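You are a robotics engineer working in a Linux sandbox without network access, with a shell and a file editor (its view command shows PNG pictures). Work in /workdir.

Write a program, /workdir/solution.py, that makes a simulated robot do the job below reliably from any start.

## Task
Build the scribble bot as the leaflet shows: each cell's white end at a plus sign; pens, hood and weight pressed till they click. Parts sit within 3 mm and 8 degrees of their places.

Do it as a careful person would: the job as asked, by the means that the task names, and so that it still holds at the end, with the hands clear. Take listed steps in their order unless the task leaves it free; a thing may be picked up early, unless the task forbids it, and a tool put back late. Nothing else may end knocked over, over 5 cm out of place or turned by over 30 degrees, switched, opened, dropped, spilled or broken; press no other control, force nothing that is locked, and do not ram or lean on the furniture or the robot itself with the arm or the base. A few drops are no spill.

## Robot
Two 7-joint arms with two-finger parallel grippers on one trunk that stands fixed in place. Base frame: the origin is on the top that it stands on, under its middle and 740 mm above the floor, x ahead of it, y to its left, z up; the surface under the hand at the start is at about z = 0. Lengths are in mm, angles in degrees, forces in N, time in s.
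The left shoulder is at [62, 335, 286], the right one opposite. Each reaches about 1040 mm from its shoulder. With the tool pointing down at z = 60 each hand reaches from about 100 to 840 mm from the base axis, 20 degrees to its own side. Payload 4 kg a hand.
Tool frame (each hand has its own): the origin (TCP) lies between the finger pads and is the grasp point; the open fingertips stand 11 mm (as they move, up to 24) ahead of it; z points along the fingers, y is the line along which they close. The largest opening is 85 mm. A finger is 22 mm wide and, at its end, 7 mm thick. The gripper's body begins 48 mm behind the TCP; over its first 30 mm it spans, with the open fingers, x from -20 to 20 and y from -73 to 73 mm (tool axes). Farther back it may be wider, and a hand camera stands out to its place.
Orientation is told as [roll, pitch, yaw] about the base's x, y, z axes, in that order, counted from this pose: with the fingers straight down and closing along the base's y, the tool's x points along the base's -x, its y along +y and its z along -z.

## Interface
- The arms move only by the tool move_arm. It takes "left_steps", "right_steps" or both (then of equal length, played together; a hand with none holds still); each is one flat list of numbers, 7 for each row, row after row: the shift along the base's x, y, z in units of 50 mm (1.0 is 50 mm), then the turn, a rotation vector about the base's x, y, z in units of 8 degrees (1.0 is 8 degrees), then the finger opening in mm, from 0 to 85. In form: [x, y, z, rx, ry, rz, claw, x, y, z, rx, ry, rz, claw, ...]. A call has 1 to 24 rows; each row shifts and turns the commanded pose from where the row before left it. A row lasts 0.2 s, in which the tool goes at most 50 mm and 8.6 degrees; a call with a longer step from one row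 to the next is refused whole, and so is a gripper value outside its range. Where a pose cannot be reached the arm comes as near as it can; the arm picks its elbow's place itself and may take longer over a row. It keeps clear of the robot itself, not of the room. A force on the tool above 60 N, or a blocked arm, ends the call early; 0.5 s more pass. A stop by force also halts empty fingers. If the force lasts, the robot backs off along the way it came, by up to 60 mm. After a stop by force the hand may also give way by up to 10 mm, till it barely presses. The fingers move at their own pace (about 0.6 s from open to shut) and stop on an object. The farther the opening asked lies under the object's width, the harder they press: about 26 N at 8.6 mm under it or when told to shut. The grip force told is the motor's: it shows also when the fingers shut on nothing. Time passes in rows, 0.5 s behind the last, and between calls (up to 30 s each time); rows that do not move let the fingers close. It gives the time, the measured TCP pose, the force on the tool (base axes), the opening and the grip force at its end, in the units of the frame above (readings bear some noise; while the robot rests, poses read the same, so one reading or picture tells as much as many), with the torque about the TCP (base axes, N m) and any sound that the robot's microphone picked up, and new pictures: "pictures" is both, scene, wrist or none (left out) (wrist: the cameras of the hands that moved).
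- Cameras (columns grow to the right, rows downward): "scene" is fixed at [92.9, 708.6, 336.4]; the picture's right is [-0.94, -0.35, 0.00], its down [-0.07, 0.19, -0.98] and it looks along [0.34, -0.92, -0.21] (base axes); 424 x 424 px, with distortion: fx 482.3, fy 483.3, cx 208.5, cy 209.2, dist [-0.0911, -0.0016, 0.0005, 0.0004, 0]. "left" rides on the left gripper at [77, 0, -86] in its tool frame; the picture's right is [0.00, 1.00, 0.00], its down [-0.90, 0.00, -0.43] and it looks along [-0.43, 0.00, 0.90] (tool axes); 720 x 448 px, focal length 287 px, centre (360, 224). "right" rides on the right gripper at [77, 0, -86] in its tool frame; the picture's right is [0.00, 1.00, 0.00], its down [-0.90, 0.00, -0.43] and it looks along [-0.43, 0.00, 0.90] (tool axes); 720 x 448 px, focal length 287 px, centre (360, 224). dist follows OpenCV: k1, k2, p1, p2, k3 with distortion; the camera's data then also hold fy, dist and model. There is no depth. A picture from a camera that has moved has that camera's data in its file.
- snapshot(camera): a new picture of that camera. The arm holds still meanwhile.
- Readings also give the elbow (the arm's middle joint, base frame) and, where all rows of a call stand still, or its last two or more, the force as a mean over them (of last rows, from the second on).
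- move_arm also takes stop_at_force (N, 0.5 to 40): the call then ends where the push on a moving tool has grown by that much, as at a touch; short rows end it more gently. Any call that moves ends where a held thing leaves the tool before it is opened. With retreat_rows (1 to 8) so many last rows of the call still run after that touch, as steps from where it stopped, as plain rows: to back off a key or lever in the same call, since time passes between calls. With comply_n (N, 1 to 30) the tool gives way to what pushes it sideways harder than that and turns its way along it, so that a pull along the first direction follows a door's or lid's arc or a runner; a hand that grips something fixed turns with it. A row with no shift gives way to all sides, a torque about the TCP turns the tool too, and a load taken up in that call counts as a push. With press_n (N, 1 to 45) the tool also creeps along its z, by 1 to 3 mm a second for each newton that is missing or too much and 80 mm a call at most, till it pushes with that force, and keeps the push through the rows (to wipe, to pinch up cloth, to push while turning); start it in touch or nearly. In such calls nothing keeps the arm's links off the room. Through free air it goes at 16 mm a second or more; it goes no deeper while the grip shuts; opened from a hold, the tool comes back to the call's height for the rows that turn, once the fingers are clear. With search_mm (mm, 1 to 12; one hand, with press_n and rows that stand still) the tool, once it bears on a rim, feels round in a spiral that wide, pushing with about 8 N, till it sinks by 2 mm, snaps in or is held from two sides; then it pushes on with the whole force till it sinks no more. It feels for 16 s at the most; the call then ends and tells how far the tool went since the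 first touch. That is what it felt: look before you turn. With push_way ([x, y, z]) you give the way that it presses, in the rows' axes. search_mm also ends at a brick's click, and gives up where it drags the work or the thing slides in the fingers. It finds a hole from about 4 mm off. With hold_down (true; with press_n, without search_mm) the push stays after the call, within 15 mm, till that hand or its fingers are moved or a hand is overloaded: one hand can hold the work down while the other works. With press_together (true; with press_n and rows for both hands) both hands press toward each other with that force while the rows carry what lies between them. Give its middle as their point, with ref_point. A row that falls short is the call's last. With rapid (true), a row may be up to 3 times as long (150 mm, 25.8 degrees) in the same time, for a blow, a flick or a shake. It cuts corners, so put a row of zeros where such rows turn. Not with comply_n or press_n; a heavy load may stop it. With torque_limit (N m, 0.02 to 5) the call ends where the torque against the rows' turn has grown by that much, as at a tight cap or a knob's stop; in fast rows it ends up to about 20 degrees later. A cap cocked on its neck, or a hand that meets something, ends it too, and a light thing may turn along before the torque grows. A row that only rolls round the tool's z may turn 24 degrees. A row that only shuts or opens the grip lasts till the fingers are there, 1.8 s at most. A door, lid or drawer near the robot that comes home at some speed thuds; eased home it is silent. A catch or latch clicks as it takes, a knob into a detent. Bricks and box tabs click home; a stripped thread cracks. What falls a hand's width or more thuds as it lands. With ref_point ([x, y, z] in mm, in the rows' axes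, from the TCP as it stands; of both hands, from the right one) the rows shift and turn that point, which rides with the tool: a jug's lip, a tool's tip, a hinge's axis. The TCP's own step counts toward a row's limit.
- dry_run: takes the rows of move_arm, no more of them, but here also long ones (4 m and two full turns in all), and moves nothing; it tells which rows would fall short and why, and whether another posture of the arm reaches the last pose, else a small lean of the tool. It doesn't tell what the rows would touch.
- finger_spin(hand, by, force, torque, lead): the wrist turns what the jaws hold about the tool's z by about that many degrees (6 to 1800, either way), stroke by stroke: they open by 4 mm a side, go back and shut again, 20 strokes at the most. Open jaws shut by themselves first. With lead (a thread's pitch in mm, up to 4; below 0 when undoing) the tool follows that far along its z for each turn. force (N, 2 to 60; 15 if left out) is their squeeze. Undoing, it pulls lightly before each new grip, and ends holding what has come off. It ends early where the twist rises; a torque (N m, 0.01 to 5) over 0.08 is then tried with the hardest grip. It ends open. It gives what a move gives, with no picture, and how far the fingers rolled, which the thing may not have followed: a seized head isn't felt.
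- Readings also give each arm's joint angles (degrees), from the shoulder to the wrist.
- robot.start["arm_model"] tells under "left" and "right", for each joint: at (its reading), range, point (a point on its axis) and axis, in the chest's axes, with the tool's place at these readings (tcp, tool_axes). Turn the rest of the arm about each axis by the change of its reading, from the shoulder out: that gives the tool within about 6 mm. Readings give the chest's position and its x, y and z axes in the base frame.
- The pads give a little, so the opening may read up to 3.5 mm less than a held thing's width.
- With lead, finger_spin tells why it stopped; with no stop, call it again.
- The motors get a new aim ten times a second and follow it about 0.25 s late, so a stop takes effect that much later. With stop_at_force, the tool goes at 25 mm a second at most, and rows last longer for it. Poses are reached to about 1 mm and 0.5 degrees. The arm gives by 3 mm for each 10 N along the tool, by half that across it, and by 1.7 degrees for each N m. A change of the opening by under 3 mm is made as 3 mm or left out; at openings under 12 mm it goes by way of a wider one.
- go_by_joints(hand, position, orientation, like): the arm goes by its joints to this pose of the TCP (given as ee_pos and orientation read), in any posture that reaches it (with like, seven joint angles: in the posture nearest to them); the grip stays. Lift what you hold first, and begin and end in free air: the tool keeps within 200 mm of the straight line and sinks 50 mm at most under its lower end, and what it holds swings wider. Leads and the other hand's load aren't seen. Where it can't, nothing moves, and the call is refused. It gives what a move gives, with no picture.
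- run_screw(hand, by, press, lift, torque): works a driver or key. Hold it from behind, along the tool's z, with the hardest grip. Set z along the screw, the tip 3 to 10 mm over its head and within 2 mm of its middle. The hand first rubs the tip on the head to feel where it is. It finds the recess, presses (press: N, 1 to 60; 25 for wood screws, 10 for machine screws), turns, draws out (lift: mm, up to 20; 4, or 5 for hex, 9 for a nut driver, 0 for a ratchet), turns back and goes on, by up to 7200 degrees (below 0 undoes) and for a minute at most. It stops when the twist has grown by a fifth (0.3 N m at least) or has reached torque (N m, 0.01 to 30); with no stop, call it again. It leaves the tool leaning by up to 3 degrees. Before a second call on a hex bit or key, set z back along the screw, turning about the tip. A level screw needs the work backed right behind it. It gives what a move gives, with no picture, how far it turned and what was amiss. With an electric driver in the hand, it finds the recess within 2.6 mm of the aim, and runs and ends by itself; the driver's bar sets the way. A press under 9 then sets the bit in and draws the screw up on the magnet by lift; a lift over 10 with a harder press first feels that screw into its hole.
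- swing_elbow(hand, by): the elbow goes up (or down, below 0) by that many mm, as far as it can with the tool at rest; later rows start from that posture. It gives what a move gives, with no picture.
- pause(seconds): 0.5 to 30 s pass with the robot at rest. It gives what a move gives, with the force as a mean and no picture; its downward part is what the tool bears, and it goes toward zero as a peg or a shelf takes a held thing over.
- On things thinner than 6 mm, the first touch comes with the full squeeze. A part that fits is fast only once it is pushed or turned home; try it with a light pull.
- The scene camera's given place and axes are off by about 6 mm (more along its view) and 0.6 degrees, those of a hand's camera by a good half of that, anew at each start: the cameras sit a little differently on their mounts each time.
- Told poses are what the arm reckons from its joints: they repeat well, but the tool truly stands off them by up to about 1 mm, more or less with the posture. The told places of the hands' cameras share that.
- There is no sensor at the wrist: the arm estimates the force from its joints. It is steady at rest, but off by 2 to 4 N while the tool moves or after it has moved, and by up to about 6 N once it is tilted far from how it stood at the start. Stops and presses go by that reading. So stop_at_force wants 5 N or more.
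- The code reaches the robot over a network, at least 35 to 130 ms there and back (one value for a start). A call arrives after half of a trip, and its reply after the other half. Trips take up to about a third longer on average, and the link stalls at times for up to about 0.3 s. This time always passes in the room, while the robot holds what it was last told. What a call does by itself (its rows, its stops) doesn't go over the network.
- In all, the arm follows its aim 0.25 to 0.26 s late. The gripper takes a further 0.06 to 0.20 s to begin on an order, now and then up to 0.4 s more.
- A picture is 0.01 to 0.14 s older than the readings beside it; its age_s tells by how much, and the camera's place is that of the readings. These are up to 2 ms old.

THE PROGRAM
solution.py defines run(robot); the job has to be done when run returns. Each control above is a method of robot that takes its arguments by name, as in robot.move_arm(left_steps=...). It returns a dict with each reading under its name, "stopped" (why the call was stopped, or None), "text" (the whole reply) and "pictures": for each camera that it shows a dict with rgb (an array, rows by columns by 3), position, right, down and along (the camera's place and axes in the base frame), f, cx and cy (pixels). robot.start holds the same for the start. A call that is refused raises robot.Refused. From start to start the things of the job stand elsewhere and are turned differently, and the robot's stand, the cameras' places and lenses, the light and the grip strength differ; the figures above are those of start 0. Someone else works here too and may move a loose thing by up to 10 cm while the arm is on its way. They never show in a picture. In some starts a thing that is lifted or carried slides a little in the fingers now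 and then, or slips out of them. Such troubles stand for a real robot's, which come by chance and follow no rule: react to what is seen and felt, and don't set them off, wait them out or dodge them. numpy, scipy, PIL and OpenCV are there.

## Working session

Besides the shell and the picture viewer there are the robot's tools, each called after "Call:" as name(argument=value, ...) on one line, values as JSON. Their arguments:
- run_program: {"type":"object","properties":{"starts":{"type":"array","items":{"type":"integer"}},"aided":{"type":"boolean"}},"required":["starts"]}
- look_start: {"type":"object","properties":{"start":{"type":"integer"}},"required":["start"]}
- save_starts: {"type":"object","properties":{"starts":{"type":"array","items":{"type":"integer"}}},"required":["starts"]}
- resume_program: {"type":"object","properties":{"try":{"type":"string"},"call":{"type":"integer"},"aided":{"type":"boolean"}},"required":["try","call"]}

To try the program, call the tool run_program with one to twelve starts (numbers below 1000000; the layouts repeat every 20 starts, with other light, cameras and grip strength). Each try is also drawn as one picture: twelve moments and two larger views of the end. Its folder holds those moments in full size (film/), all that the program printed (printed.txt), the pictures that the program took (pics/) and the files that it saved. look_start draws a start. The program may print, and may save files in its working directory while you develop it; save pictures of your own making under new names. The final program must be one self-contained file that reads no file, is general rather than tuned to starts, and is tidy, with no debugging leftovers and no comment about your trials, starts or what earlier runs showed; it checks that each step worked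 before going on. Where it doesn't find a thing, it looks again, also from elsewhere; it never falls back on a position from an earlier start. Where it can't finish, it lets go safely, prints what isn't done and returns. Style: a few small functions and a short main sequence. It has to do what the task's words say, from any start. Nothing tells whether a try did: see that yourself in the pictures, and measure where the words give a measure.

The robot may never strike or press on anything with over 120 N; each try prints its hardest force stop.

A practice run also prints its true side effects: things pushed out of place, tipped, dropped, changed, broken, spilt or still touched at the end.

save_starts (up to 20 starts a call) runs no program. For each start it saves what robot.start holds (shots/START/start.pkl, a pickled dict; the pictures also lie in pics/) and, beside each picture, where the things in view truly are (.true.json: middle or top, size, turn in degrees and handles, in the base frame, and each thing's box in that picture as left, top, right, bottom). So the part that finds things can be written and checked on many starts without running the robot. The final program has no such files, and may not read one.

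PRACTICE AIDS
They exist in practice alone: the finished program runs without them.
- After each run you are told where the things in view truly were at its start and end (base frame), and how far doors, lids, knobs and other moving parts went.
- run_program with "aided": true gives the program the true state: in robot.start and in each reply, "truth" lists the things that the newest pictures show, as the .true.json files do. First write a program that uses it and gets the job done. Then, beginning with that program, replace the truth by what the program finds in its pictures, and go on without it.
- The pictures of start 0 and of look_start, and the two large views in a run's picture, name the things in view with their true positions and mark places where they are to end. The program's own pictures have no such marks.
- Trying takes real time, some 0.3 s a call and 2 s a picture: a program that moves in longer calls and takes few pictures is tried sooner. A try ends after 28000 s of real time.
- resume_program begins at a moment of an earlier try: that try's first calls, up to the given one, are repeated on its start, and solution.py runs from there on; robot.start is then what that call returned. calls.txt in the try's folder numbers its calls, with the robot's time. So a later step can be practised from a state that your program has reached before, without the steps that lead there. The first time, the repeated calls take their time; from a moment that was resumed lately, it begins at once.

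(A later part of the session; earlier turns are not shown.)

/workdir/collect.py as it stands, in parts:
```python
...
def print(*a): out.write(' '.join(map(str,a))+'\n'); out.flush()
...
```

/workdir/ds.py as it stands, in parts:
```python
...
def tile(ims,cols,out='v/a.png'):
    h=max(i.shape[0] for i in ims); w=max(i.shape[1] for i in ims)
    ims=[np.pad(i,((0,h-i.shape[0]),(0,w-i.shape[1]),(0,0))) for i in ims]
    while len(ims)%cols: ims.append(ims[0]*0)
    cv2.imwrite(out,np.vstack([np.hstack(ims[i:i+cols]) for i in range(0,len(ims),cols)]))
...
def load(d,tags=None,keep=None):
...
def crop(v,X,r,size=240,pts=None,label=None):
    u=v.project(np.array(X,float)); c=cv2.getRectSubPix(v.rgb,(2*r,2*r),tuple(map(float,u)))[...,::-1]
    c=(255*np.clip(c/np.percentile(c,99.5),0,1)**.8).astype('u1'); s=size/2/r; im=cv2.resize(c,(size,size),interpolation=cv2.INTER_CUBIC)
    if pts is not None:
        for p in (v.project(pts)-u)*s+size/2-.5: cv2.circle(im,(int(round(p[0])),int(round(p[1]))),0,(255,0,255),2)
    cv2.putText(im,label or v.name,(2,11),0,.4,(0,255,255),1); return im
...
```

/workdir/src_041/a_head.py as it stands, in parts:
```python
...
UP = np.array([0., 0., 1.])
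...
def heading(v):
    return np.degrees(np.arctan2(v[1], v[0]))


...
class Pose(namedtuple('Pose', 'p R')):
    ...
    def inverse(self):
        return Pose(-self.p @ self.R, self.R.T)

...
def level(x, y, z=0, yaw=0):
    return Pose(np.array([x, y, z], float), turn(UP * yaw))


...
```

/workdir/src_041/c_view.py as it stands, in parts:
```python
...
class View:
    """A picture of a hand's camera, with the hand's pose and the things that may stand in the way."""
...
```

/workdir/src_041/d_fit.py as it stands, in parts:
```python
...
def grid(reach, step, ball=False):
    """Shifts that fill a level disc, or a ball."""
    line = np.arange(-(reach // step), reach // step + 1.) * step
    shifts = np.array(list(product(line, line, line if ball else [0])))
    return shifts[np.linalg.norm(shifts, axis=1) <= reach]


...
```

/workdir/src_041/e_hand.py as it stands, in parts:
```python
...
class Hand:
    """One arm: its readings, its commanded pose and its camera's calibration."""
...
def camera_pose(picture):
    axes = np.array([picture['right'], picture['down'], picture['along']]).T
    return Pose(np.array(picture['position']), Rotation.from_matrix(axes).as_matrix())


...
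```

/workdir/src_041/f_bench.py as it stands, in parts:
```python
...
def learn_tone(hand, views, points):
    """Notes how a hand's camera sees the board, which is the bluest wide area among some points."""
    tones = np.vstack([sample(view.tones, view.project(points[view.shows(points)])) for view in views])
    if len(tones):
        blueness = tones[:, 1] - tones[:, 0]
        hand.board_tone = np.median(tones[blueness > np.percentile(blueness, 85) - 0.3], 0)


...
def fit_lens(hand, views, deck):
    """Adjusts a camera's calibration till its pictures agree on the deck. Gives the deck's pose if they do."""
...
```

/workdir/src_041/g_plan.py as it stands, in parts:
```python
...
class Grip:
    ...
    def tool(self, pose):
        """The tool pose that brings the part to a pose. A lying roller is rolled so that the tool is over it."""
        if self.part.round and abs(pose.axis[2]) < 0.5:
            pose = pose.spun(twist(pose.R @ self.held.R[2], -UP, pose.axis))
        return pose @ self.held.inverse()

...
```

View /workdir/runs/045_start607/film.png

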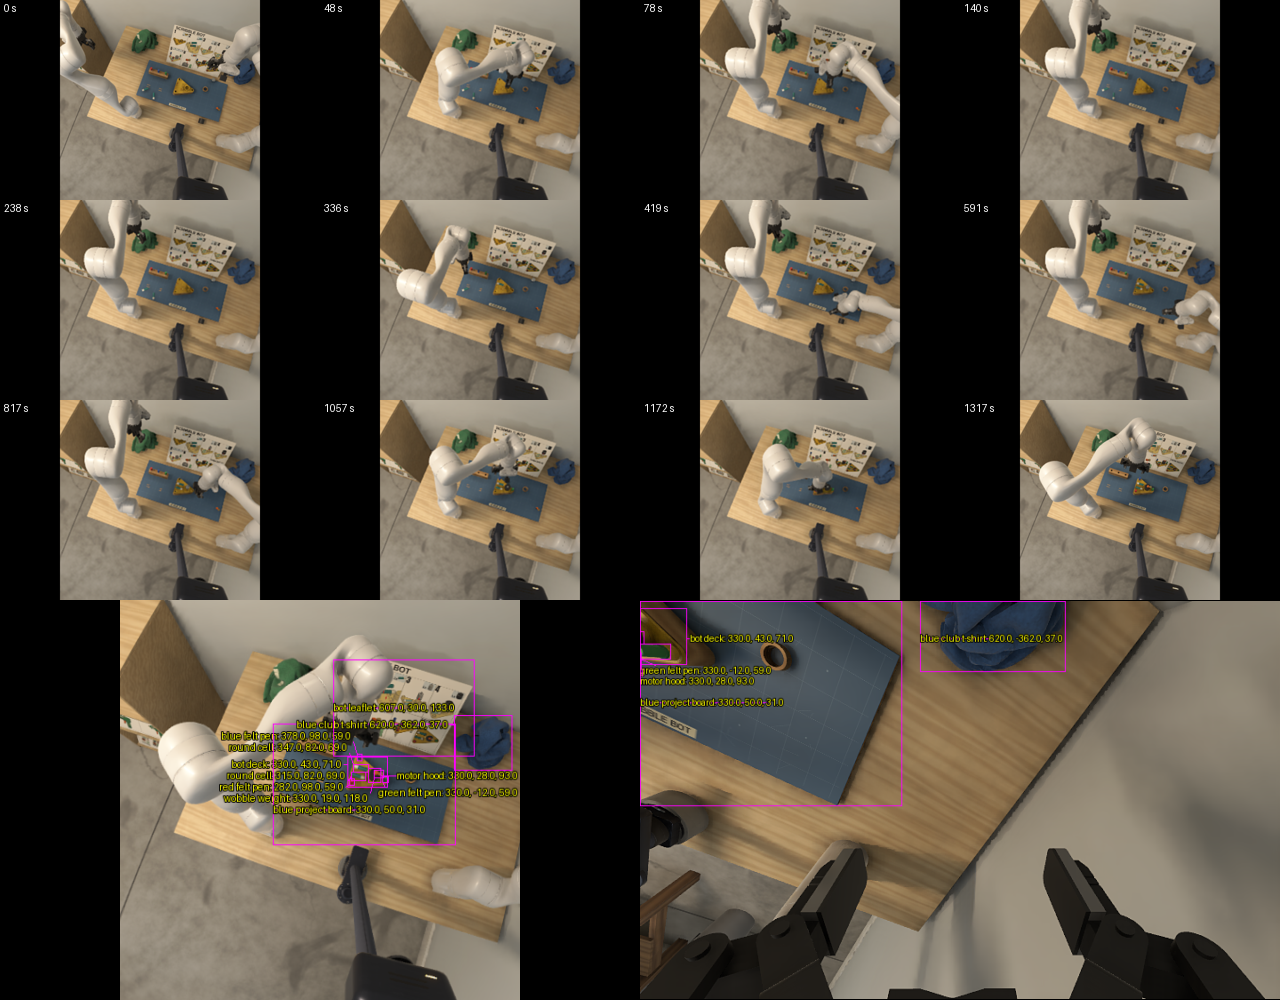

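```bash
cd /workdir; cmp solution.py solution_041.py && echo same; head -40 solution.py; grep -n "#" solution.py | grep -v "# ----" | cut -c1-150; grep -n "open(\|pickle\|truth\|print(" solution.py
```

```text
same
"""Builds the scribble bot: cells, motor, hood, pens and weight, in the leaflet's order.

Parts are found by colour and measured by fitting their shapes to the hand cameras' pictures.
Lengths are in mm, angles in degrees, forces in N; poses are in the robot's base frame.
"""
import re
from collections import namedtuple
from copy import copy
from functools import lru_cache
from itertools import islice, product
from operator import itemgetter

import cv2
import numpy as np
from scipy.optimize import least_squares
from scipy.spatial.transform import Rotation

UP = np.array([0., 0., 1.])


class Trouble(Exception):
    """A step did not work."""


# ---------------------------------------------------------------- geometry

def unit(v):
    return v / (np.linalg.norm(v, axis=-1, keepdims=True) + 1e-9)


def turn(vector):
    """Rotation matrix of a rotation vector in degrees."""
    return cv2.Rodrigues(np.radians(np.asarray(vector, float)))[0]


def heading(v):
    return np.degrees(np.arctan2(v[1], v[0]))


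def turn_between(a, b):
100:Drum = namedtuple('Drum', 'radius low high colour x y', defaults=(None, 0, 0))  # along z; a rim if it has no height
204:              *[Drum(5.5, 16.5, 16.5)] * 3])  # the hole counts thrice, as it tells the ends apart
210:# The deck and the board share their origin, which lies on the table; x points away from the robot.
217:GROUNDS = (0, 12, 62.5)  # the tops of the table, the board and the deck's plate
219:# What the hand has to keep clear of, as the tops of convex blocks.
225:                + [disc(290, y, *heap) for y in (-410, 410) for heap in ((108, 38), (88, 58), (70, 78))]  # the shirts
226:                + [slab(0, -650, 600, 110, 1000), slab(490, 0, 100, 900, 1000)])  # the walls, with room for an elbow
230:# A hold: the point between the pads, the width there, how far the fingertips pass that point,
231:# and the line along which they close (None: any line across the part's axis).
240:        self.tilts = tilts  # how it may be found: turns about its x
241:        self.rests = rests  # those in which it may be set down
242:        self.seat, self.entry = seat, entry  # its place on the deck, and how far it sinks to get there
243:        self.lean = lean  # how far the tool may lean as it seats it
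244:        self.straddle = straddle  # if it has to click: the opening of the fingers that press on it
245:        self.probing = probing  # how far to the sides its seat is probed for
248:        self.misses = []  # tool poses in which the fingers failed to take it
280:# Ranges of log(red / green), log(blue / green) and log brightness, counted from the board's blue.
313:        self.faint = np.sqrt(0.03 ** 2 + 4 * np.median(energy))  # the contrast of a barely visible edge
314:        doubled = np.dstack([(dx ** 2 - dy ** 2).sum(2), 2 * (dx * dy).sum(2)])  # cosine and sine of twice its angle
366:LOOSE = (3, 3, 3, 10, 10, 10)  # how far a fit may shift and turn a guess
543:        self.barred = []  # poses that proved out of reach
547:        self.lens = np.zeros(7)  # corrections to the camera's place, turn and focal length
548:        self.board_tone = np.zeros(3)  # the board's blue as this camera sees it
777:# Matches: beyond doubt, enough to go by, worth a closer look, enough where a thing should be, and better than chance.
929:Push = namedtuple('Push', 'hand first last')  # the tool's poses at its two ends
930:WIDE, NARROW = 9, 4.5  # how much wider than a part the open fingers stand
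938:        self.held = held  # the part's pose in the tool frame
1079:    elif not part.missed(tool):  # at first it may have been moved; if it is found there again, it is only hidden
530:def footprint(tool):
589:                and all(abs(footprint(pose) - footprint(other)).max() > 30 for other in self.barred)
1199:            print(f'The {part.name} slipped from the fingers.')
1302:        print(f'Stopped: {trouble}.')
1306:    print('Not done: ' + ', '.join(undone) if undone else 'The scribble bot is built.')
```

Call:
run_program(starts=[8240,31741,705,52009,912,640013,2714,88817,1219,47025,333,999999])

```text
start 8240: the program ran to its end; ended at 1094 s after 641 calls; force stops 0; side effects: none; picture: runs/046_start8240/film.png
truly, at the start (base frame, mm): round cell middle [300.0, 177.0, 19.0], turned 159.0 degrees; round cell middle [261.0, 22.0, 19.0], turned -129.0 degrees; shaker motor middle [405.0, -245.0, 41.0], turned -164.0 degrees; red felt pen middle [385.0, 215.0, 57.0], turned -90.0 degrees; blue felt pen middle [385.0, 160.0, 57.0], turned -90.0 degrees; green felt pen middle [385.0, 105.0, 57.0], turned -90.0 degrees; motor hood middle [380.0, -348.0, 29.0], turned 31.0 degrees; wobble weight middle [255.0, -282.0, 18.0], turned 150.0 degrees; bot deck middle [330.0, -57.0, 71.0], turned -90.0 degrees; blue project board middle [330.0, -50.0, 31.0], turned -90.0 degrees; bot leaflet middle [595.0, -71.0, 133.0], turned -90.0 degrees
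truly, at the end (base frame, mm): round cell middle [347.0, -18.0, 69.0], turned 90.0 degrees; round cell middle [314.0, -19.0, 69.0], turned -91.0 degrees; red felt pen middle [282.0, -2.0, 59.0], turned -71.0 degrees; blue felt pen middle [378.0, -2.0, 59.0], turned -150.0 degrees; green felt pen middle [331.0, -112.0, 59.0], turned -60.0 degrees; motor hood middle [331.0, -72.0, 93.0], turned -3.0 degrees; wobble weight middle [331.0, -81.0, 118.0], turned -89.0 degrees; bot deck middle [330.0, -57.0, 71.0], turned -90.0 degrees; blue project board middle [330.0, -50.0, 31.0], turned -90.0 degrees; green club t-shirt middle [619.0, 360.0, 35.0], its own corners (two of the hem, then the upper outer ends) [[538.0, 365.0, 2.0], [614.0, 383.0, 1.0], [635.0, 262.0, 1.0], [558.0, 433.0, 3.0]], the middle of its top edge [711.0, 308.0, 2.0], 17% lying open; bot leaflet middle [595.0, -71.0, 133.0], turned -90.0 degrees
The scribble bot is built.

start 31741: the program ran to its end; ended at 1065 s after 639 calls; force stops 0; side effects: none; picture: runs/046_start31741/film.png
truly, at the start (base frame, mm): round cell middle [304.0, 255.0, 20.0], turned 168.0 degrees; round cell middle [263.0, 121.0, 19.0], turned 175.0 degrees; shaker motor middle [320.0, 151.0, 41.0], turned -25.0 degrees; red felt pen middle [385.0, 265.0, 57.0], turned -90.0 degrees; blue felt pen middle [385.0, 210.0, 57.0], turned -90.0 degrees; green felt pen middle [385.0, 155.0, 57.0], turned -90.0 degrees; motor hood middle [415.0, -298.0, 29.0], turned -144.0 degrees; wobble weight middle [216.0, -24.0, 18.0], turned -2.0 degrees; bot deck middle [330.0, -7.0, 71.0], turned -90.0 degrees; blue project board middle [330.0, 0.0, 31.0], turned -90.0 degrees; bot leaflet middle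 [595.0, -7.0, 133.0], turned -89.0 degrees; green club t-shirt middle [619.0, 410.0, 35.0], its own corners (two of the hem, then the upper outer ends) [[538.0, 415.0, 2.0], [614.0, 433.0, 1.0], [635.0, 312.0, 1.0], [558.0, 483.0, 3.0]], the middle of its top edge [711.0, 358.0, 2.0], 17% lying open
truly, at the end (base frame, mm): round cell middle [314.0, 31.0, 69.0], turned -90.0 degrees; round cell middle [347.0, 31.0, 69.0], turned 90.0 degrees; shaker motor middle [330.0, -23.0, 91.0], turned 104.0 degrees; red felt pen middle [282.0, 47.0, 59.0], turned -74.0 degrees; blue felt pen middle [378.0, 48.0, 59.0], turned 31.0 degrees; green felt pen middle [331.0, -62.0, 59.0], turned -91.0 degrees; motor hood middle [330.0, -22.0, 93.0], turned -158.0 degrees; wobble weight middle [331.0, -32.0, 118.0], turned -90.0 degrees; bot deck middle [330.0, -7.0, 71.0], turned -90.0 degrees; blue project board middle [330.0, 0.0, 31.0], turned -90.0 degrees; blue club t-shirt middle [620.0, -412.0, 37.0], its own corners (two of the hem, then the upper outer ends) [[632.0, -480.0, 2.0], [602.0, -435.0, 2.0], [610.0, -302.0, 1.0], [683.0, -426.0, 5.0]], the middle of its top edge [627.0, -375.0, 56.0], 17% lying open; bot leaflet middle [595.0, -7.0, 133.0], turned -89.0 degrees
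The scribble bot is built.

start 705: the program ran to its end; ended at 1387 s after 791 calls; force stops 0; side effects: none; picture: runs/046_start705/film.png
truly, at the start (base frame, mm): round cell middle [153.0, 282.0, 19.0], turned -74.0 degrees; round cell middle [151.0, 182.0, 19.0], turned 24.0 degrees; shaker motor middle [395.0, 84.0, 41.0], turned -68.0 degrees; red felt pen middle [335.0, 315.0, 57.0], turned -90.0 degrees; blue felt pen middle [335.0, 260.0, 57.0], turned -90.0 degrees; green felt pen middle [335.0, 205.0, 57.0], turned -90.0 degrees; motor hood middle [418.0, -214.0, 29.0], turned 45.0 degrees; wobble weight middle [224.0, -43.0, 18.0], turned 31.0 degrees; bot deck middle [280.0, 43.0, 71.0], turned -90.0 degrees; green club t-shirt middle [569.0, 460.0, 35.0], its own corners (two of the hem, then the upper outer ends) [[488.0, 465.0, 2.0], [564.0, 483.0, 1.0], [585.0, 362.0, 1.0], [508.0, 533.0, 3.0]], the middle of its top edge [661.0, 408.0, 2.0], 17% lying open; bot leaflet middle [557.0, 63.0, 133.0], turned -93.0 degrees; blue project board middle [280.0, 50.0, 31.0], turned -90.0 degrees
truly, at the end (base frame, mm): round cell middle [296.0, 82.0, 69.0], turned 91.0 degrees; round cell middle [264.0, 82.0, 69.0], turned -90.0 degrees; red felt pen middle [232.0, 98.0, 59.0], turned 153.0 degrees; blue felt pen middle [328.0, 98.0, 59.0], turned 151.0 degrees; green felt pen middle [280.0, -12.0, 59.0], turned 63.0 degrees; motor hood middle [280.0, 28.0, 93.0], turned -152.0 degrees; wobble weight middle [279.0, 18.0, 118.0], turned -96.0 degrees; bot deck middle [280.0, 43.0, 71.0], turned -90.0 degrees; blue project board middle [280.0, 50.0, 31.0], turned -90.0 degrees; blue club t-shirt middle [570.0,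 -362.0, 37.0], its own corners (two of the hem, then the upper outer ends) [[582.0, -430.0, 2.0], [552.0, -385.0, 2.0], [560.0, -252.0, 1.0], [633.0, -376.0, 5.0]], the middle of its top edge [577.0, -325.0, 56.0], 17% lying open; bot leaflet middle [557.0, 63.0, 133.0], turned -93.0 degrees
The cell slipped from the fingers.
The red pen slipped from the fingers.
Not done: weight

start 52009: the program ran to its end; ended at 1395 s after 780 calls; force stops 0; side effects: none; picture: runs/046_start52009/film.png
truly, at the start (base frame, mm): round cell middle [239.0, 251.0, 19.0], turned -64.0 degrees; round cell middle [249.0, 136.0, 19.0], turned -86.0 degrees; shaker motor middle [284.0, -134.0, 41.0], turned -34.0 degrees; red felt pen middle [385.0, 265.0, 57.0], turned -90.0 degrees; blue felt pen middle [385.0, 210.0, 57.0], turned -90.0 degrees; green felt pen middle [385.0, 155.0, 57.0], turned -90.0 degrees; motor hood middle [144.0, -203.0, 20.0], turned 88.0 degrees; wobble weight middle [209.0, -137.0, 18.0], turned 2.0 degrees; bot leaflet middle [606.0, -5.0, 133.0], turned -87.0 degrees; bot deck middle [330.0, -7.0, 71.0], turned -90.0 degrees; blue project board middle [330.0, 0.0, 31.0], turned -90.0 degrees; blue club t-shirt middle [620.0, -412.0, 37.0], its own corners (two of the hem, then the upper outer ends) [[632.0, -479.0, 2.0], [602.0, -435.0, 2.0], [611.0, -302.0, 1.0], [684.0, -426.0, 5.0]], the middle of its top edge [627.0, -375.0, 56.0], 17% lying open
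truly, at the end (base frame, mm): round cell middle [314.0, 32.0, 69.0], turned -90.0 degrees; round cell middle [346.0, 31.0, 69.0], turned 90.0 degrees; shaker motor middle [330.0, -22.0, 91.0], turned -148.0 degrees; red felt pen middle [282.0, 48.0, 59.0], turned 31.0 degrees; blue felt pen middle [378.0, 48.0, 59.0], turned -134.0 degrees; green felt pen middle [330.0, -62.0, 59.0], turned 104.0 degrees; motor hood middle [330.0, -22.0, 93.0], turned -150.0 degrees; wobble weight middle [330.0, -31.0, 118.0], turned -90.0 degrees; bot deck middle [330.0, -7.0, 71.0], turned -90.0 degrees; blue project board middle [330.0, 0.0, 31.0], turned -90.0 degrees; green club t-shirt middle [619.0, 410.0, 35.0], its own corners (two of the hem, then the upper outer ends) [[538.0, 415.0, 2.0], [614.0, 433.0, 1.0], [635.0, 312.0, 1.0], [558.0, 483.0, 3.0]], the middle of its top edge [710.0, 358.0, 2.0], 17% lying open; bot leaflet middle [606.0, -5.0, 133.0], turned -87.0 degrees
The scribble bot is built.

start 912: the program ran to its end; ended at 1028 s after 609 calls; force stops 0; side effects: none; picture: runs/046_start912/film.png
truly, at the start (base frame, mm): round cell middle [212.0, 196.0, 19.0], turned -85.0 degrees; round cell middle [225.0, 60.0, 19.0], turned 115.0 degrees; shaker motor middle [409.0, -130.0, 41.0], turned 78.0 degrees; red felt pen middle [385.0, 265.0, 57.0], turned -90.0 degrees; blue felt pen middle [385.0, 210.0, 57.0], turned -90.0 degrees; green felt pen middle [385.0, 155.0, 57.0], turned -90.0 degrees; motor hood middle [257.0, -73.0, 29.0], turned 42.0 degrees; wobble weight middle [233.0, -281.0, 18.0], turned 3.0 degrees; bot deck middle [330.0, -7.0, 71.0], turned -90.0 degrees; blue project board middle [330.0, 0.0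, 31.0], turned -90.0 degrees; bot leaflet middle [608.0, -14.0, 133.0], turned -92.0 degrees; green club t-shirt middle [619.0, 410.0, 35.0], its own corners (two of the hem, then the upper outer ends) [[538.0, 415.0, 2.0], [614.0, 433.0, 1.0], [635.0, 312.0, 1.0], [558.0, 483.0, 3.0]], the middle of its top edge [711.0, 358.0, 2.0], 17% lying open
truly, at the end (base frame, mm): round cell middle [346.0, 32.0, 69.0], turned 90.0 degrees; round cell middle [314.0, 32.0, 69.0], turned -90.0 degrees; shaker motor middle [331.0, -23.0, 91.0], turned -93.0 degrees; red felt pen middle [282.0, 48.0, 59.0], turned 30.0 degrees; blue felt pen middle [378.0, 48.0, 59.0], turned -135.0 degrees; green felt pen middle [331.0, -62.0, 59.0], turned 27.0 degrees; motor hood middle [330.0, -22.0, 93.0], turned -156.0 degrees; wobble weight middle [331.0, -32.0, 118.0], turned -90.0 degrees; bot deck middle [330.0, -7.0, 71.0], turned -90.0 degrees; blue project board middle [330.0, 0.0, 31.0], turned -90.0 degrees; blue club t-shirt middle [620.0, -412.0, 37.0], its own corners (two of the hem, then the upper outer ends) [[632.0, -480.0, 2.0], [602.0, -435.0, 2.0], [610.0, -302.0, 1.0], [683.0, -426.0, 5.0]], the middle of its top edge [627.0, -375.0, 56.0], 17% lying open; bot leaflet middle [608.0, -14.0, 133.0], turned -92.0 degrees
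The scribble bot is built.

start 640013: the program ran to its end; ended at 1072 s after 605 calls; force stops 0; side effects: none; picture: runs/046_start640013/film.png
truly, at the start (base frame, mm): round cell middle [415.0, 317.0, 19.0], turned -127.0 degrees; round cell middle [229.0, 235.0, 19.0], turned 29.0 degrees; shaker motor middle [452.0, 90.0, 41.0], turned -42.0 degrees; red felt pen middle [385.0, 265.0, 57.0], turned -90.0 degrees; blue felt pen middle [385.0, 210.0, 57.0], turned -90.0 degrees; green felt pen middle [385.0, 155.0, 57.0], turned -90.0 degrees; motor hood middle [287.0, -269.0, 29.0], turned -76.0 degrees; wobble weight middle [410.0, -253.0, 18.0], turned 36.0 degrees; bot deck middle [330.0, -7.0, 71.0], turned -90.0 degrees; blue project board middle [330.0, 0.0, 31.0], turned -90.0 degrees; bot leaflet middle [599.0, -5.0, 133.0], turned -89.0 degrees
truly, at the end (base frame, mm): round cell middle [347.0, 32.0, 69.0], turned 90.0 degrees; round cell middle [314.0, 33.0, 69.0], turned -91.0 degrees; shaker motor middle [330.0, -22.0, 91.0], turned 131.0 degrees; red felt pen middle [282.0, 49.0, 59.0], turned 46.0 degrees; blue felt pen middle [378.0, 48.0, 59.0], turned 89.0 degrees; green felt pen middle [329.0, -62.0, 59.0], turned 28.0 degrees; motor hood middle [330.0, -22.0, 93.0], turned -77.0 degrees; wobble weight middle [330.0, -31.0, 118.0], turned -91.0 degrees; bot deck middle [330.0, -7.0, 71.0], turned -90.0 degrees; blue project board middle [330.0, 0.0, 31.0], turned -90.0 degrees; green club t-shirt middle [619.0, 410.0, 35.0], its own corners (two of the hem, then the upper outer ends) [[538.0, 415.0, 2.0], [614.0, 433.0, 1.0], [635.0, 312.0, 1.0], [558.0, 483.0, 3.0]], the middle of its top edge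 [710.0, 358.0, 2.0], 17% lying open; bot leaflet middle [599.0, -5.0, 133.0], turned -89.0 degrees
The scribble bot is built.

start 2714: the program ran to its end; ended at 1664 s after 922 calls; force stops 0; side effects: none; picture: runs/046_start2714/film.png
truly, at the start (base frame, mm): round cell middle [373.0, 220.0, 19.0], turned -109.0 degrees; round cell middle [309.0, 197.0, 19.0], turned -86.0 degrees; shaker motor middle [260.0, -186.0, 41.0], turned 62.0 degrees; red felt pen middle [335.0, 215.0, 57.0], turned -90.0 degrees; blue felt pen middle [335.0, 160.0, 57.0], turned -90.0 degrees; green felt pen middle [335.0, 105.0, 57.0], turned -90.0 degrees; motor hood middle [150.0, -267.0, 29.0], turned 82.0 degrees; wobble weight middle [205.0, -2.0, 18.0], turned 119.0 degrees; bot leaflet middle [550.0, -56.0, 133.0], turned -90.0 degrees; bot deck middle [280.0, -57.0, 71.0], turned -90.0 degrees; green club t-shirt middle [569.0, 360.0, 35.0], its own corners (two of the hem, then the upper outer ends) [[488.0, 365.0, 2.0], [564.0, 383.0, 1.0], [585.0, 262.0, 1.0], [508.0, 433.0, 3.0]], the middle of its top edge [660.0, 308.0, 2.0], 17% lying open; blue project board middle [280.0, -50.0, 31.0], turned -90.0 degrees; blue club t-shirt middle [570.0, -462.0, 37.0], its own corners (two of the hem, then the upper outer ends) [[583.0, -529.0, 2.0], [552.0, -485.0, 2.0], [561.0, -352.0, 1.0], [634.0, -476.0, 5.0]], the middle of its top edge [577.0, -425.0, 56.0], 17% lying open
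truly, at the end (base frame, mm): round cell middle [265.0, -17.0, 69.0], turned -90.0 degrees; round cell middle [296.0, -17.0, 69.0], turned 90.0 degrees; red felt pen middle [232.0, -2.0, 59.0], turned -35.0 degrees; blue felt pen middle [328.0, -1.0, 59.0], turned -16.0 degrees; green felt pen middle [281.0, -112.0, 59.0], turned 110.0 degrees; motor hood middle [280.0, -72.0, 93.0], turned 113.0 degrees; wobble weight middle [281.0, -80.0, 118.0], turned -90.0 degrees; bot deck middle [280.0, -56.0, 71.0], turned -90.0 degrees; green club t-shirt middle [569.0, 360.0, 35.0], its own corners (two of the hem, then the upper outer ends) [[488.0, 365.0, 2.0], [564.0, 383.0, 1.0], [585.0, 262.0, 1.0], [508.0, 433.0, 3.0]], the middle of its top edge [660.0, 308.0, 2.0], 17% lying open; blue project board middle [280.0, -50.0, 31.0], turned -90.0 degrees; bot leaflet middle [550.0, -56.0, 133.0], turned -90.0 degrees
The green pen slipped from the fingers.
The red pen slipped from the fingers.
The weight slipped from the fingers.
The scribble bot is built.

start 88817: the program ran to its end; ended at 2071 s after 1087 calls; force stops 0; side effects: none; picture: runs/046_start88817/film.png
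truly, at the start (base frame, mm): round cell middle [196.0, 214.0, 19.0], turned 111.0 degrees; round cell middle [187.0, 131.0, 19.0], turned 178.0 degrees; shaker motor middle [382.0, 53.0, 41.0], turned 42.0 degrees; red felt pen middle [335.0, 215.0, 57.0], turned -90.0 degrees; blue felt pen middle [335.0, 160.0, 57.0], turned -90.0 degrees; green felt pen middle [335.0, 105.0, 57.0], turned -90.0 degrees; motor hood middle [185.0, -222.0, 29.0], turned 18.0 degrees; wobble weight middle [446.0, -298.0, 7.0], turned 93.0 degrees; bot deck middle [280.0, -57.0, 71.0], turned -90.0 degrees; bot leaflet middle [550.0, -50.0, 133.0], turned -90.0 degrees; blue project board middle [280.0, -50.0, 31.0], turned -90.0 degrees; green club t-shirt middle [569.0, 360.0, 35.0], its own corners (two of the hem, then the upper outer ends) [[488.0, 365.0, 2.0], [564.0, 383.0, 1.0], [585.0, 262.0, 1.0], [508.0, 433.0, 3.0]], the middle of its top edge [661.0, 308.0, 2.0], 17% lying open
truly, at the end (base frame, mm): round cell middle [264.0, -18.0, 69.0], turned -91.0 degrees; round cell middle [297.0, -19.0, 69.0], turned 89.0 degrees; shaker motor middle [280.0, -72.0, 91.0], turned 73.0 degrees; red felt pen middle [232.0, -2.0, 59.0], turned 104.0 degrees; blue felt pen middle [328.0, -3.0, 59.0], turned 165.0 degrees; green felt pen middle [279.0, -112.0, 59.0], turned 89.0 degrees; motor hood middle [280.0, -72.0, 93.0], turned 23.0 degrees; wobble weight middle [280.0, -81.0, 118.0], turned -87.0 degrees; bot deck middle [280.0, -57.0, 71.0], turned -91.0 degrees; green club t-shirt middle [569.0, 360.0, 35.0], its own corners (two of the hem, then the upper outer ends) [[488.0, 365.0, 2.0], [564.0, 383.0, 1.0], [585.0, 262.0, 1.0], [508.0, 433.0, 3.0]], the middle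 of its top edge [661.0, 308.0, 2.0], 17% lying open; blue project board middle [280.0, -50.0, 31.0], turned -90.0 degrees; bot leaflet middle [550.0, -50.0, 133.0], turned -90.0 degrees
The motor slipped from the fingers.
The hood slipped from the fingers.
The weight slipped from the fingers.
The weight slipped from the fingers.
The weight slipped from the fingers.
The weight slipped from the fingers.
The scribble bot is built.

start 1219: the program ran to its end; ended at 1140 s after 650 calls; force stops 0; side effects: none; picture: runs/046_start1219/film.png
truly, at the start (base frame, mm): round cell middle [201.0, 231.0, 19.0], turned 26.0 degrees; round cell middle [241.0, 49.0, 19.0], turned 120.0 degrees; shaker motor middle [430.0, -92.0, 41.0], turned -14.0 degrees; red felt pen middle [385.0, 265.0, 57.0], turned -90.0 degrees; blue felt pen middle [385.0, 210.0, 57.0], turned -90.0 degrees; green felt pen middle [385.0, 155.0, 57.0], turned -90.0 degrees; motor hood middle [256.0, -149.0, 29.0], turned -37.0 degrees; wobble weight middle [308.0, -258.0, 18.0], turned 164.0 degrees; green club t-shirt middle [619.0, 410.0, 35.0], its own corners (two of the hem, then the upper outer ends) [[538.0, 415.0, 2.0], [614.0, 433.0, 1.0], [635.0, 312.0, 1.0], [558.0, 483.0, 3.0]], the middle of its top edge [711.0, 358.0, 2.0], 17% lying open; bot deck middle [330.0, -7.0, 71.0], turned -90.0 degrees; bot leaflet middle [611.0, 16.0, 133.0], turned -91.0 degrees; blue project board middle [330.0, 0.0, 31.0], turned -90.0 degrees
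truly, at the end (base frame, mm): round cell middle [314.0, 32.0, 69.0], turned -90.0 degrees; round cell middle [347.0, 32.0, 69.0], turned 90.0 degrees; shaker motor middle [331.0, -22.0, 91.0], turned -142.0 degrees; red felt pen middle [282.0, 47.0, 59.0], turned 136.0 degrees; blue felt pen middle [378.0, 48.0, 59.0], turned 120.0 degrees; green felt pen middle [331.0, -62.0, 59.0], turned 1.0 degrees; motor hood middle [330.0, -22.0, 93.0], turned 108.0 degrees; wobble weight middle [331.0, -31.0, 118.0], turned -90.0 degrees; bot deck middle [330.0, -7.0, 71.0], turned -90.0 degrees; blue project board middle [330.0, 0.0, 31.0], turned -90.0 degrees; green club t-shirt middle [619.0, 410.0, 35.0], its own corners (two of the hem, then the upper outer ends) [[538.0, 415.0, 2.0], [614.0, 433.0, 1.0], [635.0, 312.0, 1.0], [558.0, 483.0, 3.0]], the middle of its top edge [711.0, 358.0, 2.0], 17% lying open; bot leaflet middle [611.0, 16.0, 133.0], turned -91.0 degrees
The scribble bot is built.

start 47025: the program ran to its end; ended at 1046 s after 622 calls; force stops 0; side effects: none; picture: runs/046_start47025/film.png
truly, at the start (base frame, mm): round cell middle [153.0, 282.0, 19.0], turned -74.0 degrees; round cell middle [151.0, 182.0, 19.0], turned 24.0 degrees; shaker motor middle [395.0, 84.0, 41.0], turned -68.0 degrees; red felt pen middle [335.0, 315.0, 57.0], turned -90.0 degrees; blue felt pen middle [335.0, 260.0, 57.0], turned -90.0 degrees; green felt pen middle [335.0, 205.0, 57.0], turned -90.0 degrees; motor hood middle [418.0, -214.0, 29.0], turned 45.0 degrees; wobble weight middle [224.0, -43.0, 18.0], turned 31.0 degrees; bot deck middle [280.0, 43.0, 71.0], turned -90.0 degrees; bot leaflet middle [557.0, 63.0, 133.0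], turned -93.0 degrees; blue project board middle [280.0, 50.0, 31.0], turned -90.0 degrees; green club t-shirt middle [569.0, 460.0, 35.0], its own corners (two of the hem, then the upper outer ends) [[488.0, 465.0, 2.0], [564.0, 483.0, 1.0], [585.0, 362.0, 1.0], [508.0, 533.0, 3.0]], the middle of its top edge [661.0, 408.0, 2.0], 17% lying open
truly, at the end (base frame, mm): round cell middle [297.0, 82.0, 69.0], turned 90.0 degrees; round cell middle [264.0, 82.0, 69.0], turned -91.0 degrees; shaker motor middle [280.0, 28.0, 91.0], turned -132.0 degrees; red felt pen middle [232.0, 99.0, 59.0], turned -164.0 degrees; blue felt pen middle [328.0, 98.0, 59.0], turned -105.0 degrees; green felt pen middle [280.0, -12.0, 59.0], turned 15.0 degrees; motor hood middle [280.0, 28.0, 93.0], turned -14.0 degrees; wobble weight middle [280.0, 19.0, 118.0], turned -91.0 degrees; bot deck middle [280.0, 43.0, 71.0], turned -90.0 degrees; blue club t-shirt middle [570.0, -362.0, 37.0], its own corners (two of the hem, then the upper outer ends) [[582.0, -430.0, 2.0], [552.0, -385.0, 2.0], [560.0, -252.0, 1.0], [633.0, -376.0, 5.0]], the middle of its top edge [577.0, -325.0, 56.0], 17% lying open; blue project board middle [280.0, 50.0, 31.0], turned -90.0 degrees; bot leaflet middle [557.0, 63.0, 133.0], turned -93.0 degrees
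The scribble bot is built.

start 333: the program ran to its end; ended at 1037 s after 607 calls; force stops 0; side effects: none; picture: runs/046_start333/film.png
truly, at the start (base frame, mm): round cell middle [415.0, 317.0, 19.0], turned -127.0 degrees; round cell middle [229.0, 235.0, 19.0], turned 29.0 degrees; shaker motor middle [452.0, 90.0, 41.0], turned -42.0 degrees; red felt pen middle [385.0, 265.0, 57.0], turned -90.0 degrees; blue felt pen middle [385.0, 210.0, 57.0], turned -90.0 degrees; green felt pen middle [385.0, 155.0, 57.0], turned -90.0 degrees; motor hood middle [287.0, -269.0, 29.0], turned -76.0 degrees; wobble weight middle [410.0, -253.0, 18.0], turned 36.0 degrees; bot deck middle [330.0, -7.0, 71.0], turned -90.0 degrees; blue project board middle [330.0, 0.0, 31.0], turned -90.0 degrees; bot leaflet middle [599.0, -5.0, 133.0], turned -89.0 degrees; green club t-shirt middle [619.0, 410.0, 35.0], its own corners (two of the hem, then the upper outer ends) [[538.0, 415.0, 2.0], [614.0, 433.0, 1.0], [635.0, 312.0, 1.0], [558.0, 483.0, 3.0]], the middle of its top edge [710.0, 358.0, 2.0], 17% lying open
truly, at the end (base frame, mm): round cell middle [346.0, 31.0, 69.0], turned 90.0 degrees; round cell middle [314.0, 31.0, 69.0], turned -91.0 degrees; shaker motor middle [330.0, -22.0, 91.0], turned -16.0 degrees; red felt pen middle [282.0, 48.0, 59.0], turned 10.0 degrees; blue felt pen middle [378.0, 47.0, 59.0], turned -149.0 degrees; green felt pen middle [329.0, -62.0, 59.0], turned -166.0 degrees; motor hood middle [330.0, -22.0, 93.0], turned 161.0 degrees; wobble weight middle [329.0, -31.0, 118.0], turned -90.0 degrees; bot deck middle [330.0, -7.0, 71.0], turned -90.0 degrees; blue project board middle [330.0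, 0.0, 31.0], turned -90.0 degrees; green club t-shirt middle [619.0, 410.0, 35.0], its own corners (two of the hem, then the upper outer ends) [[538.0, 415.0, 2.0], [614.0, 433.0, 1.0], [635.0, 312.0, 1.0], [558.0, 483.0, 3.0]], the middle of its top edge [710.0, 358.0, 2.0], 17% lying open; bot leaflet middle [599.0, -5.0, 133.0], turned -89.0 degrees
The scribble bot is built.

start 999999: the program ran to its end; ended at 1161 s after 648 calls; force stops 0; side effects: none; picture: runs/046_start999999/film.png
truly, at the start (base frame, mm): round cell middle [201.0, 231.0, 19.0], turned 26.0 degrees; round cell middle [241.0, 49.0, 19.0], turned 121.0 degrees; shaker motor middle [430.0, -92.0, 41.0], turned -14.0 degrees; red felt pen middle [385.0, 265.0, 57.0], turned -90.0 degrees; blue felt pen middle [385.0, 210.0, 57.0], turned -90.0 degrees; green felt pen middle [385.0, 155.0, 57.0], turned -90.0 degrees; motor hood middle [256.0, -149.0, 29.0], turned -37.0 degrees; wobble weight middle [308.0, -258.0, 18.0], turned 164.0 degrees; bot deck middle [330.0, -7.0, 71.0], turned -90.0 degrees; blue project board middle [330.0, 0.0, 31.0], turned -90.0 degrees; bot leaflet middle [611.0, 16.0, 133.0], turned -91.0 degrees; green club t-shirt middle [619.0, 410.0, 35.0], its own corners (two of the hem, then the upper outer ends) [[538.0, 415.0, 2.0], [614.0, 433.0, 1.0], [635.0, 312.0, 1.0], [558.0, 483.0, 3.0]], the middle of its top edge [710.0, 358.0, 2.0], 17% lying open
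truly, at the end (base frame, mm): round cell middle [314.0, 32.0, 69.0], turned -90.0 degrees; round cell middle [346.0, 32.0, 69.0], turned 91.0 degrees; shaker motor middle [330.0, -21.0, 91.0], turned -80.0 degrees; red felt pen middle [282.0, 48.0, 59.0], turned 107.0 degrees; blue felt pen middle [378.0, 48.0, 59.0], turned 136.0 degrees; green felt pen middle [330.0, -62.0, 59.0], turned -6.0 degrees; motor hood middle [330.0, -22.0, 93.0], turned 149.0 degrees; wobble weight middle [330.0, -31.0, 118.0], turned -91.0 degrees; bot deck middle [330.0, -7.0, 71.0], turned -90.0 degrees; blue project board middle [330.0, 0.0, 31.0], turned -90.0 degrees; green club t-shirt middle [619.0, 410.0, 35.0], its own corners (two of the hem, then the upper outer ends) [[538.0, 415.0, 2.0], [614.0, 433.0, 1.0], [635.0, 312.0, 1.0], [558.0, 483.0, 3.0]], the middle of its top edge [710.0, 358.0, 2.0], 17% lying open; bot leaflet middle [611.0, 16.0, 133.0], turned -91.0 degrees
The scribble bot is built.
```

```bash
cd /workdir; sed -n '/^WEIGHT/,/^$/p;/^def kit/,/^$/p' src/b_shapes.py; sed -n '/^def kit/,$p' src/b_shapes.py | tail -22; ls runs/046_start705/pics/*.png | tail -16 | xargs -n1 basename | tr '\n' ' '; grep -n snapshot runs/046_start705/calls.txt | tail -16 | cut -d: -f2 | tr '\n' ';'
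```

```text
WEIGHT = Shape([Drum(6.7, -6, 6, 'orange', -9), Drum(7.4, -6, 6, 'brass', 9), Drum(4, -6, 2, 'orange', -0.5),
                Drum(1.5, -6, -6, x=-9)])
PENS = {colour: Shape([Drum(6.6, 15.7, 44.7, colour), Drum(8, 12, 15.7), Drum(6, -33, 12), Drum(1, -45, -33)])
        for colour in ('green', 'blue', 'red')}

def kit(plus_ends):
    """The parts in the leaflet's order. plus_ends tells for each bay which way along y its plus sign lies."""
    cell_holds = [Hold((0, 0, 0), 14, 4.5), Hold((0, 0, 0), 49.5, 4.5, (0, 0, 1)),
                  *(Hold((0, 0, z), 14, 4.5) for z in (-18, 18))]
    motor_holds = [Hold((0, 0, 10), 27.6, 8), Hold((0, 0, -2.8), 41, -6.5, (0, 0, 1))]
    hood_holds = [Hold((0, 0, 4), 40.6, 10), Hold((0, 0, 0), 33, -6, (0, 0, 1))]
    weight_holds = [Hold((-9, 0, 0), 13.5, 4.5, (0, 1, 0)),
                    *(Hold((0.3, 0, 0), 31.5, 4.5, (1, y, 0)) for y in (0, 0.35, -0.35)),
                    Hold((0, 0, 0), 12, 4.5, (0, 0, 1))]
    pen_holds = [Hold((0, 0, 32), 13.5, 11), Hold((0, 0, -3), 12, 4.5), Hold((0, 0, -22), 12, 4.5)]
    cell_seats = [level(x, BAY_Y, 69).moved(0, (-90 * end, 0, 0)) for x, end in zip(BAYS, plus_ends)]
    weight_seat = level(CUP[0], CUP[1] - 9, 118, -90)
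    return [
        *(Part('cell', CELL, cell_holds, (0, 90, 180), (90,), seat, 14, lean=9) for seat in cell_seats),
        Part('motor', MOTOR, motor_holds, (0, 25, 90), (0, 90), level(*CUP, 86.8), 21),
        Part('hood', HOOD, hood_holds, (0, 25, 90, 155, 180), (0, 90, 180), level(*CUP, 92.5), 44, straddle=20),
        *(Part(colour + ' pen', PENS[colour], pen_holds, (0, 90), (90,), level(*place, 59), 60, lean=50, straddle=0)
          for colour, place in SOCKETS.items()),
        Part('weight', WEIGHT, weight_holds, (0, 90, 180, 270), (0, 90, 180, 270), weight_seat, 8,
             straddle=0, probing=2.5)]

def kit(plus_ends):
    """The parts in the leaflet's order. plus_ends tells for each bay which way along y its plus sign lies."""
    cell_holds = [Hold((0, 0, 0), 14, 4.5), Hold((0, 0, 0), 49.5, 4.5, (0, 0, 1)),
                  *(Hold((0, 0, z), 14, 4.5) for z in (-18, 18))]
    motor_holds = [Hold((0, 0, 10), 27.6, 8), Hold((0, 0, -2.8), 41, -6.5, (0, 0, 1))]
    hood_holds = [Hold((0, 0, 4), 40.6, 10), Hold((0, 0, 0), 33, -6, (0, 0, 1))]
    weight_holds = [Hold((-9, 0, 0), 13.5, 4.5, (0, 1, 0)),
                    *(Hold((0.3, 0, 0), 31.5, 4.5, (1, y, 0)) for y in (0, 0.35, -0.35)),
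                    Hold((0, 0, 0), 12, 4.5, (0, 0, 1))]
    pen_holds = [Hold((0, 0, 32), 13.5, 11), Hold((0, 0, -3), 12, 4.5), Hold((0, 0, -22), 12, 4.5)]
    cell_seats = [level(x, BAY_Y, 69).moved(0, (-90 * end, 0, 0)) for x, end in zip(BAYS, plus_ends)]
    weight_seat = level(CUP[0], CUP[1] - 9, 118, -90)
    return [
        *(Part('cell', CELL, cell_holds, (0, 90, 180), (90,), seat, 14, lean=9) for seat in cell_seats),
        Part('motor', MOTOR, motor_holds, (0, 25, 90), (0, 90), level(*CUP, 86.8), 21),
        Part('hood', HOOD, hood_holds, (0, 25, 90, 155, 180), (0, 90, 180), level(*CUP, 92.5), 44, straddle=20),
        *(Part(colour + ' pen', PENS[colour], pen_holds, (0, 90), (90,), level(*place, 59), 60, lean=50, straddle=0)
          for colour, place in SOCKETS.items()),
        Part('weight', WEIGHT, weight_holds, (0, 90, 180, 270), (0, 90, 180, 270), weight_seat, 8,
             straddle=0, probing=2.5)]


729_left.png 735_left.png 742_left.png 757_left.png 760_left.png 775_left.png 781_left.png 787_left.png 793_left.png 807_left.png 813_left.png 819_left.png 825_left.png 831_left.png 837_left.png 843_left.png 678 1207.3 s snapshot;684 1213.3 s snapshot;691 1230.6 s snapshot;706 1249.4 s snapshot;709 1251.6 s snapshot;723 1276.5 s snapshot;729 1289.7 s snapshot;735 1301.4 s snapshot;741 1308.7 s snapshot;754 1325.4 s snapshot;760 1330.7 s snapshot;766 1340.9 s snapshot;772 1353.0 s snapshot;778 1366.1 s snapshot;784 1377.9 s snapshot;790 1385.1 s snapshot;
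```

```bash
cd /workdir && sed -n '680,724p' runs/046_start705/calls.txt | awk '{printf "%s:%s:%s ", $1,$2,$4}'; echo; cat > t65.py <<'E'
from ds import *
import json
st=pickle.load(open('shots/505/start.pkl','rb')); rob=types.SimpleNamespace(start=st)
def views(d,c):
    """calibrated views of a run"""
    H={s:Hand(rob,s,[]) for s in ('left','right')}; V=[]
    for f in sorted(glob.glob(f'{d}/pics/*.json'))[3:]:
        s=f.split('_')[-1][:-5]
        if s not in H: continue
        hand=H[s]; pic=json.load(open(f)); pic['rgb']=cv2.imread(f[:-4]+'png')[...,::-1]
        hand.pose=camera_pose(pic)@hand.mount.inverse(); v=View(hand,pic); v.name=os.path.basename(f)[:-5]; V.append(v)
    for hand in H.values():
        vs=[v for v in V if v.hand is hand and np.linalg.norm((v.tool.p-c)[:2])<30 and v.tool.p[2]<240][:4]
        deck=fit_lens(hand,vs,level(*c[:2])); learn_tone(hand,vs,deck(grid(145,5)+UP*12))
    return V
if __name__=='__main__':
    ims=[]
    for d,c,k in (('runs/046_start705',np.array([280,50,0.]),slice(-15,-9)),('runs/040_start500',np.array([330,-50,0.]),slice(-10,-4))):
        V=views(d,c)
        for v in V[k]:
            X=v.tool([0,0,8]) if v.tool.p[2]<185 else c+[0,-28,118]
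            print(v.name,v.tool.p,heading(v.tool.R[:,0]),v.tool.axis)
            ims.append(crop(v,X,50,230))
    tile(ims,6)
E
python3 t65.py
```

```text
680:1210.7:go_by_joints 681:1210.8:dry_run 682:1212.2:move_arm 683:1213.3:pause 684:1213.3:snapshot 685:1218.4:move_arm 686:1219.8:move_arm 687:1227.9:go_by_joints 688:1228.0:dry_run 689:1229.4:move_arm 690:1230.5:pause 691:1230.6:snapshot 692:1231.4:move_arm 693:1233.3:move_arm 694:1234.5:move_arm 695:1236.3:move_arm 696:1237.1:move_arm 697:1238.7:move_arm 698:1240.2:move_arm 699:1241.8:move_arm 700:1243.6:move_arm 701:1245.1:move_arm 702:1246.7:move_arm 703:1247.5:move_arm 704:1248.2:move_arm 705:1249.3:pause 706:1249.4:snapshot 707:1250.4:move_arm 708:1251.5:pause 709:1251.6:snapshot 710:1252.6:move_arm 711:1253.8:move_arm 712:1255.2:move_arm 713:1256.0:move_arm 714:1256.7:move_arm 715:1258.0:move_arm 716:1259.3:move_arm 717:1260.3:move_arm 718:1261.5:move_arm 719:1273.8:go_by_joints 720:1273.8:dry_run 721:1275.3:move_arm 722:1276.4:pause 723:1276.5:snapshot 724:1277.5:move_arm 
735_left [190.23  35.83  99.94] 0.24257921567790644 [-0.  0. -1.]
742_left [215.57 -48.7   88.28] -149.37858795800523 [-0.  0. -1.]
757_left [279.81  26.29 181.4 ] 90.65257260759887 [ 0. -0. -1.]
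760_left [278.55  26.99 158.5 ] 91.02559563856552 [-0.01 -0.   -1.  ]
775_left [283.72  19.36 190.75] -159.85311177502228 [ 0. -0. -1.]
781_left [276.18  17.32 190.25] 20.288295816883135 [-0. -0. -1.]
621_right [ 338.33 -293.91  100.64] -120.1939357131876 [ 0. -0. -1.]
628_right [ 338.84 -270.53  100.78] 119.90122511865498 [-0. -0. -1.]
638_left [ 263.5  -286.66   88.2 ] 150.33256126650224 [ 0. -0. -1.]
649_left [332.5  -71.47 181.03] -89.20873378985523 [ 0. -0. -1.]
652_left [332.2  -70.67 157.65] -88.19601378424902 [-0.   -0.01 -1.  ]
666_right [332.61 -80.25 190.84] -160.1327566173646 [ 0. -0. -1.]
```

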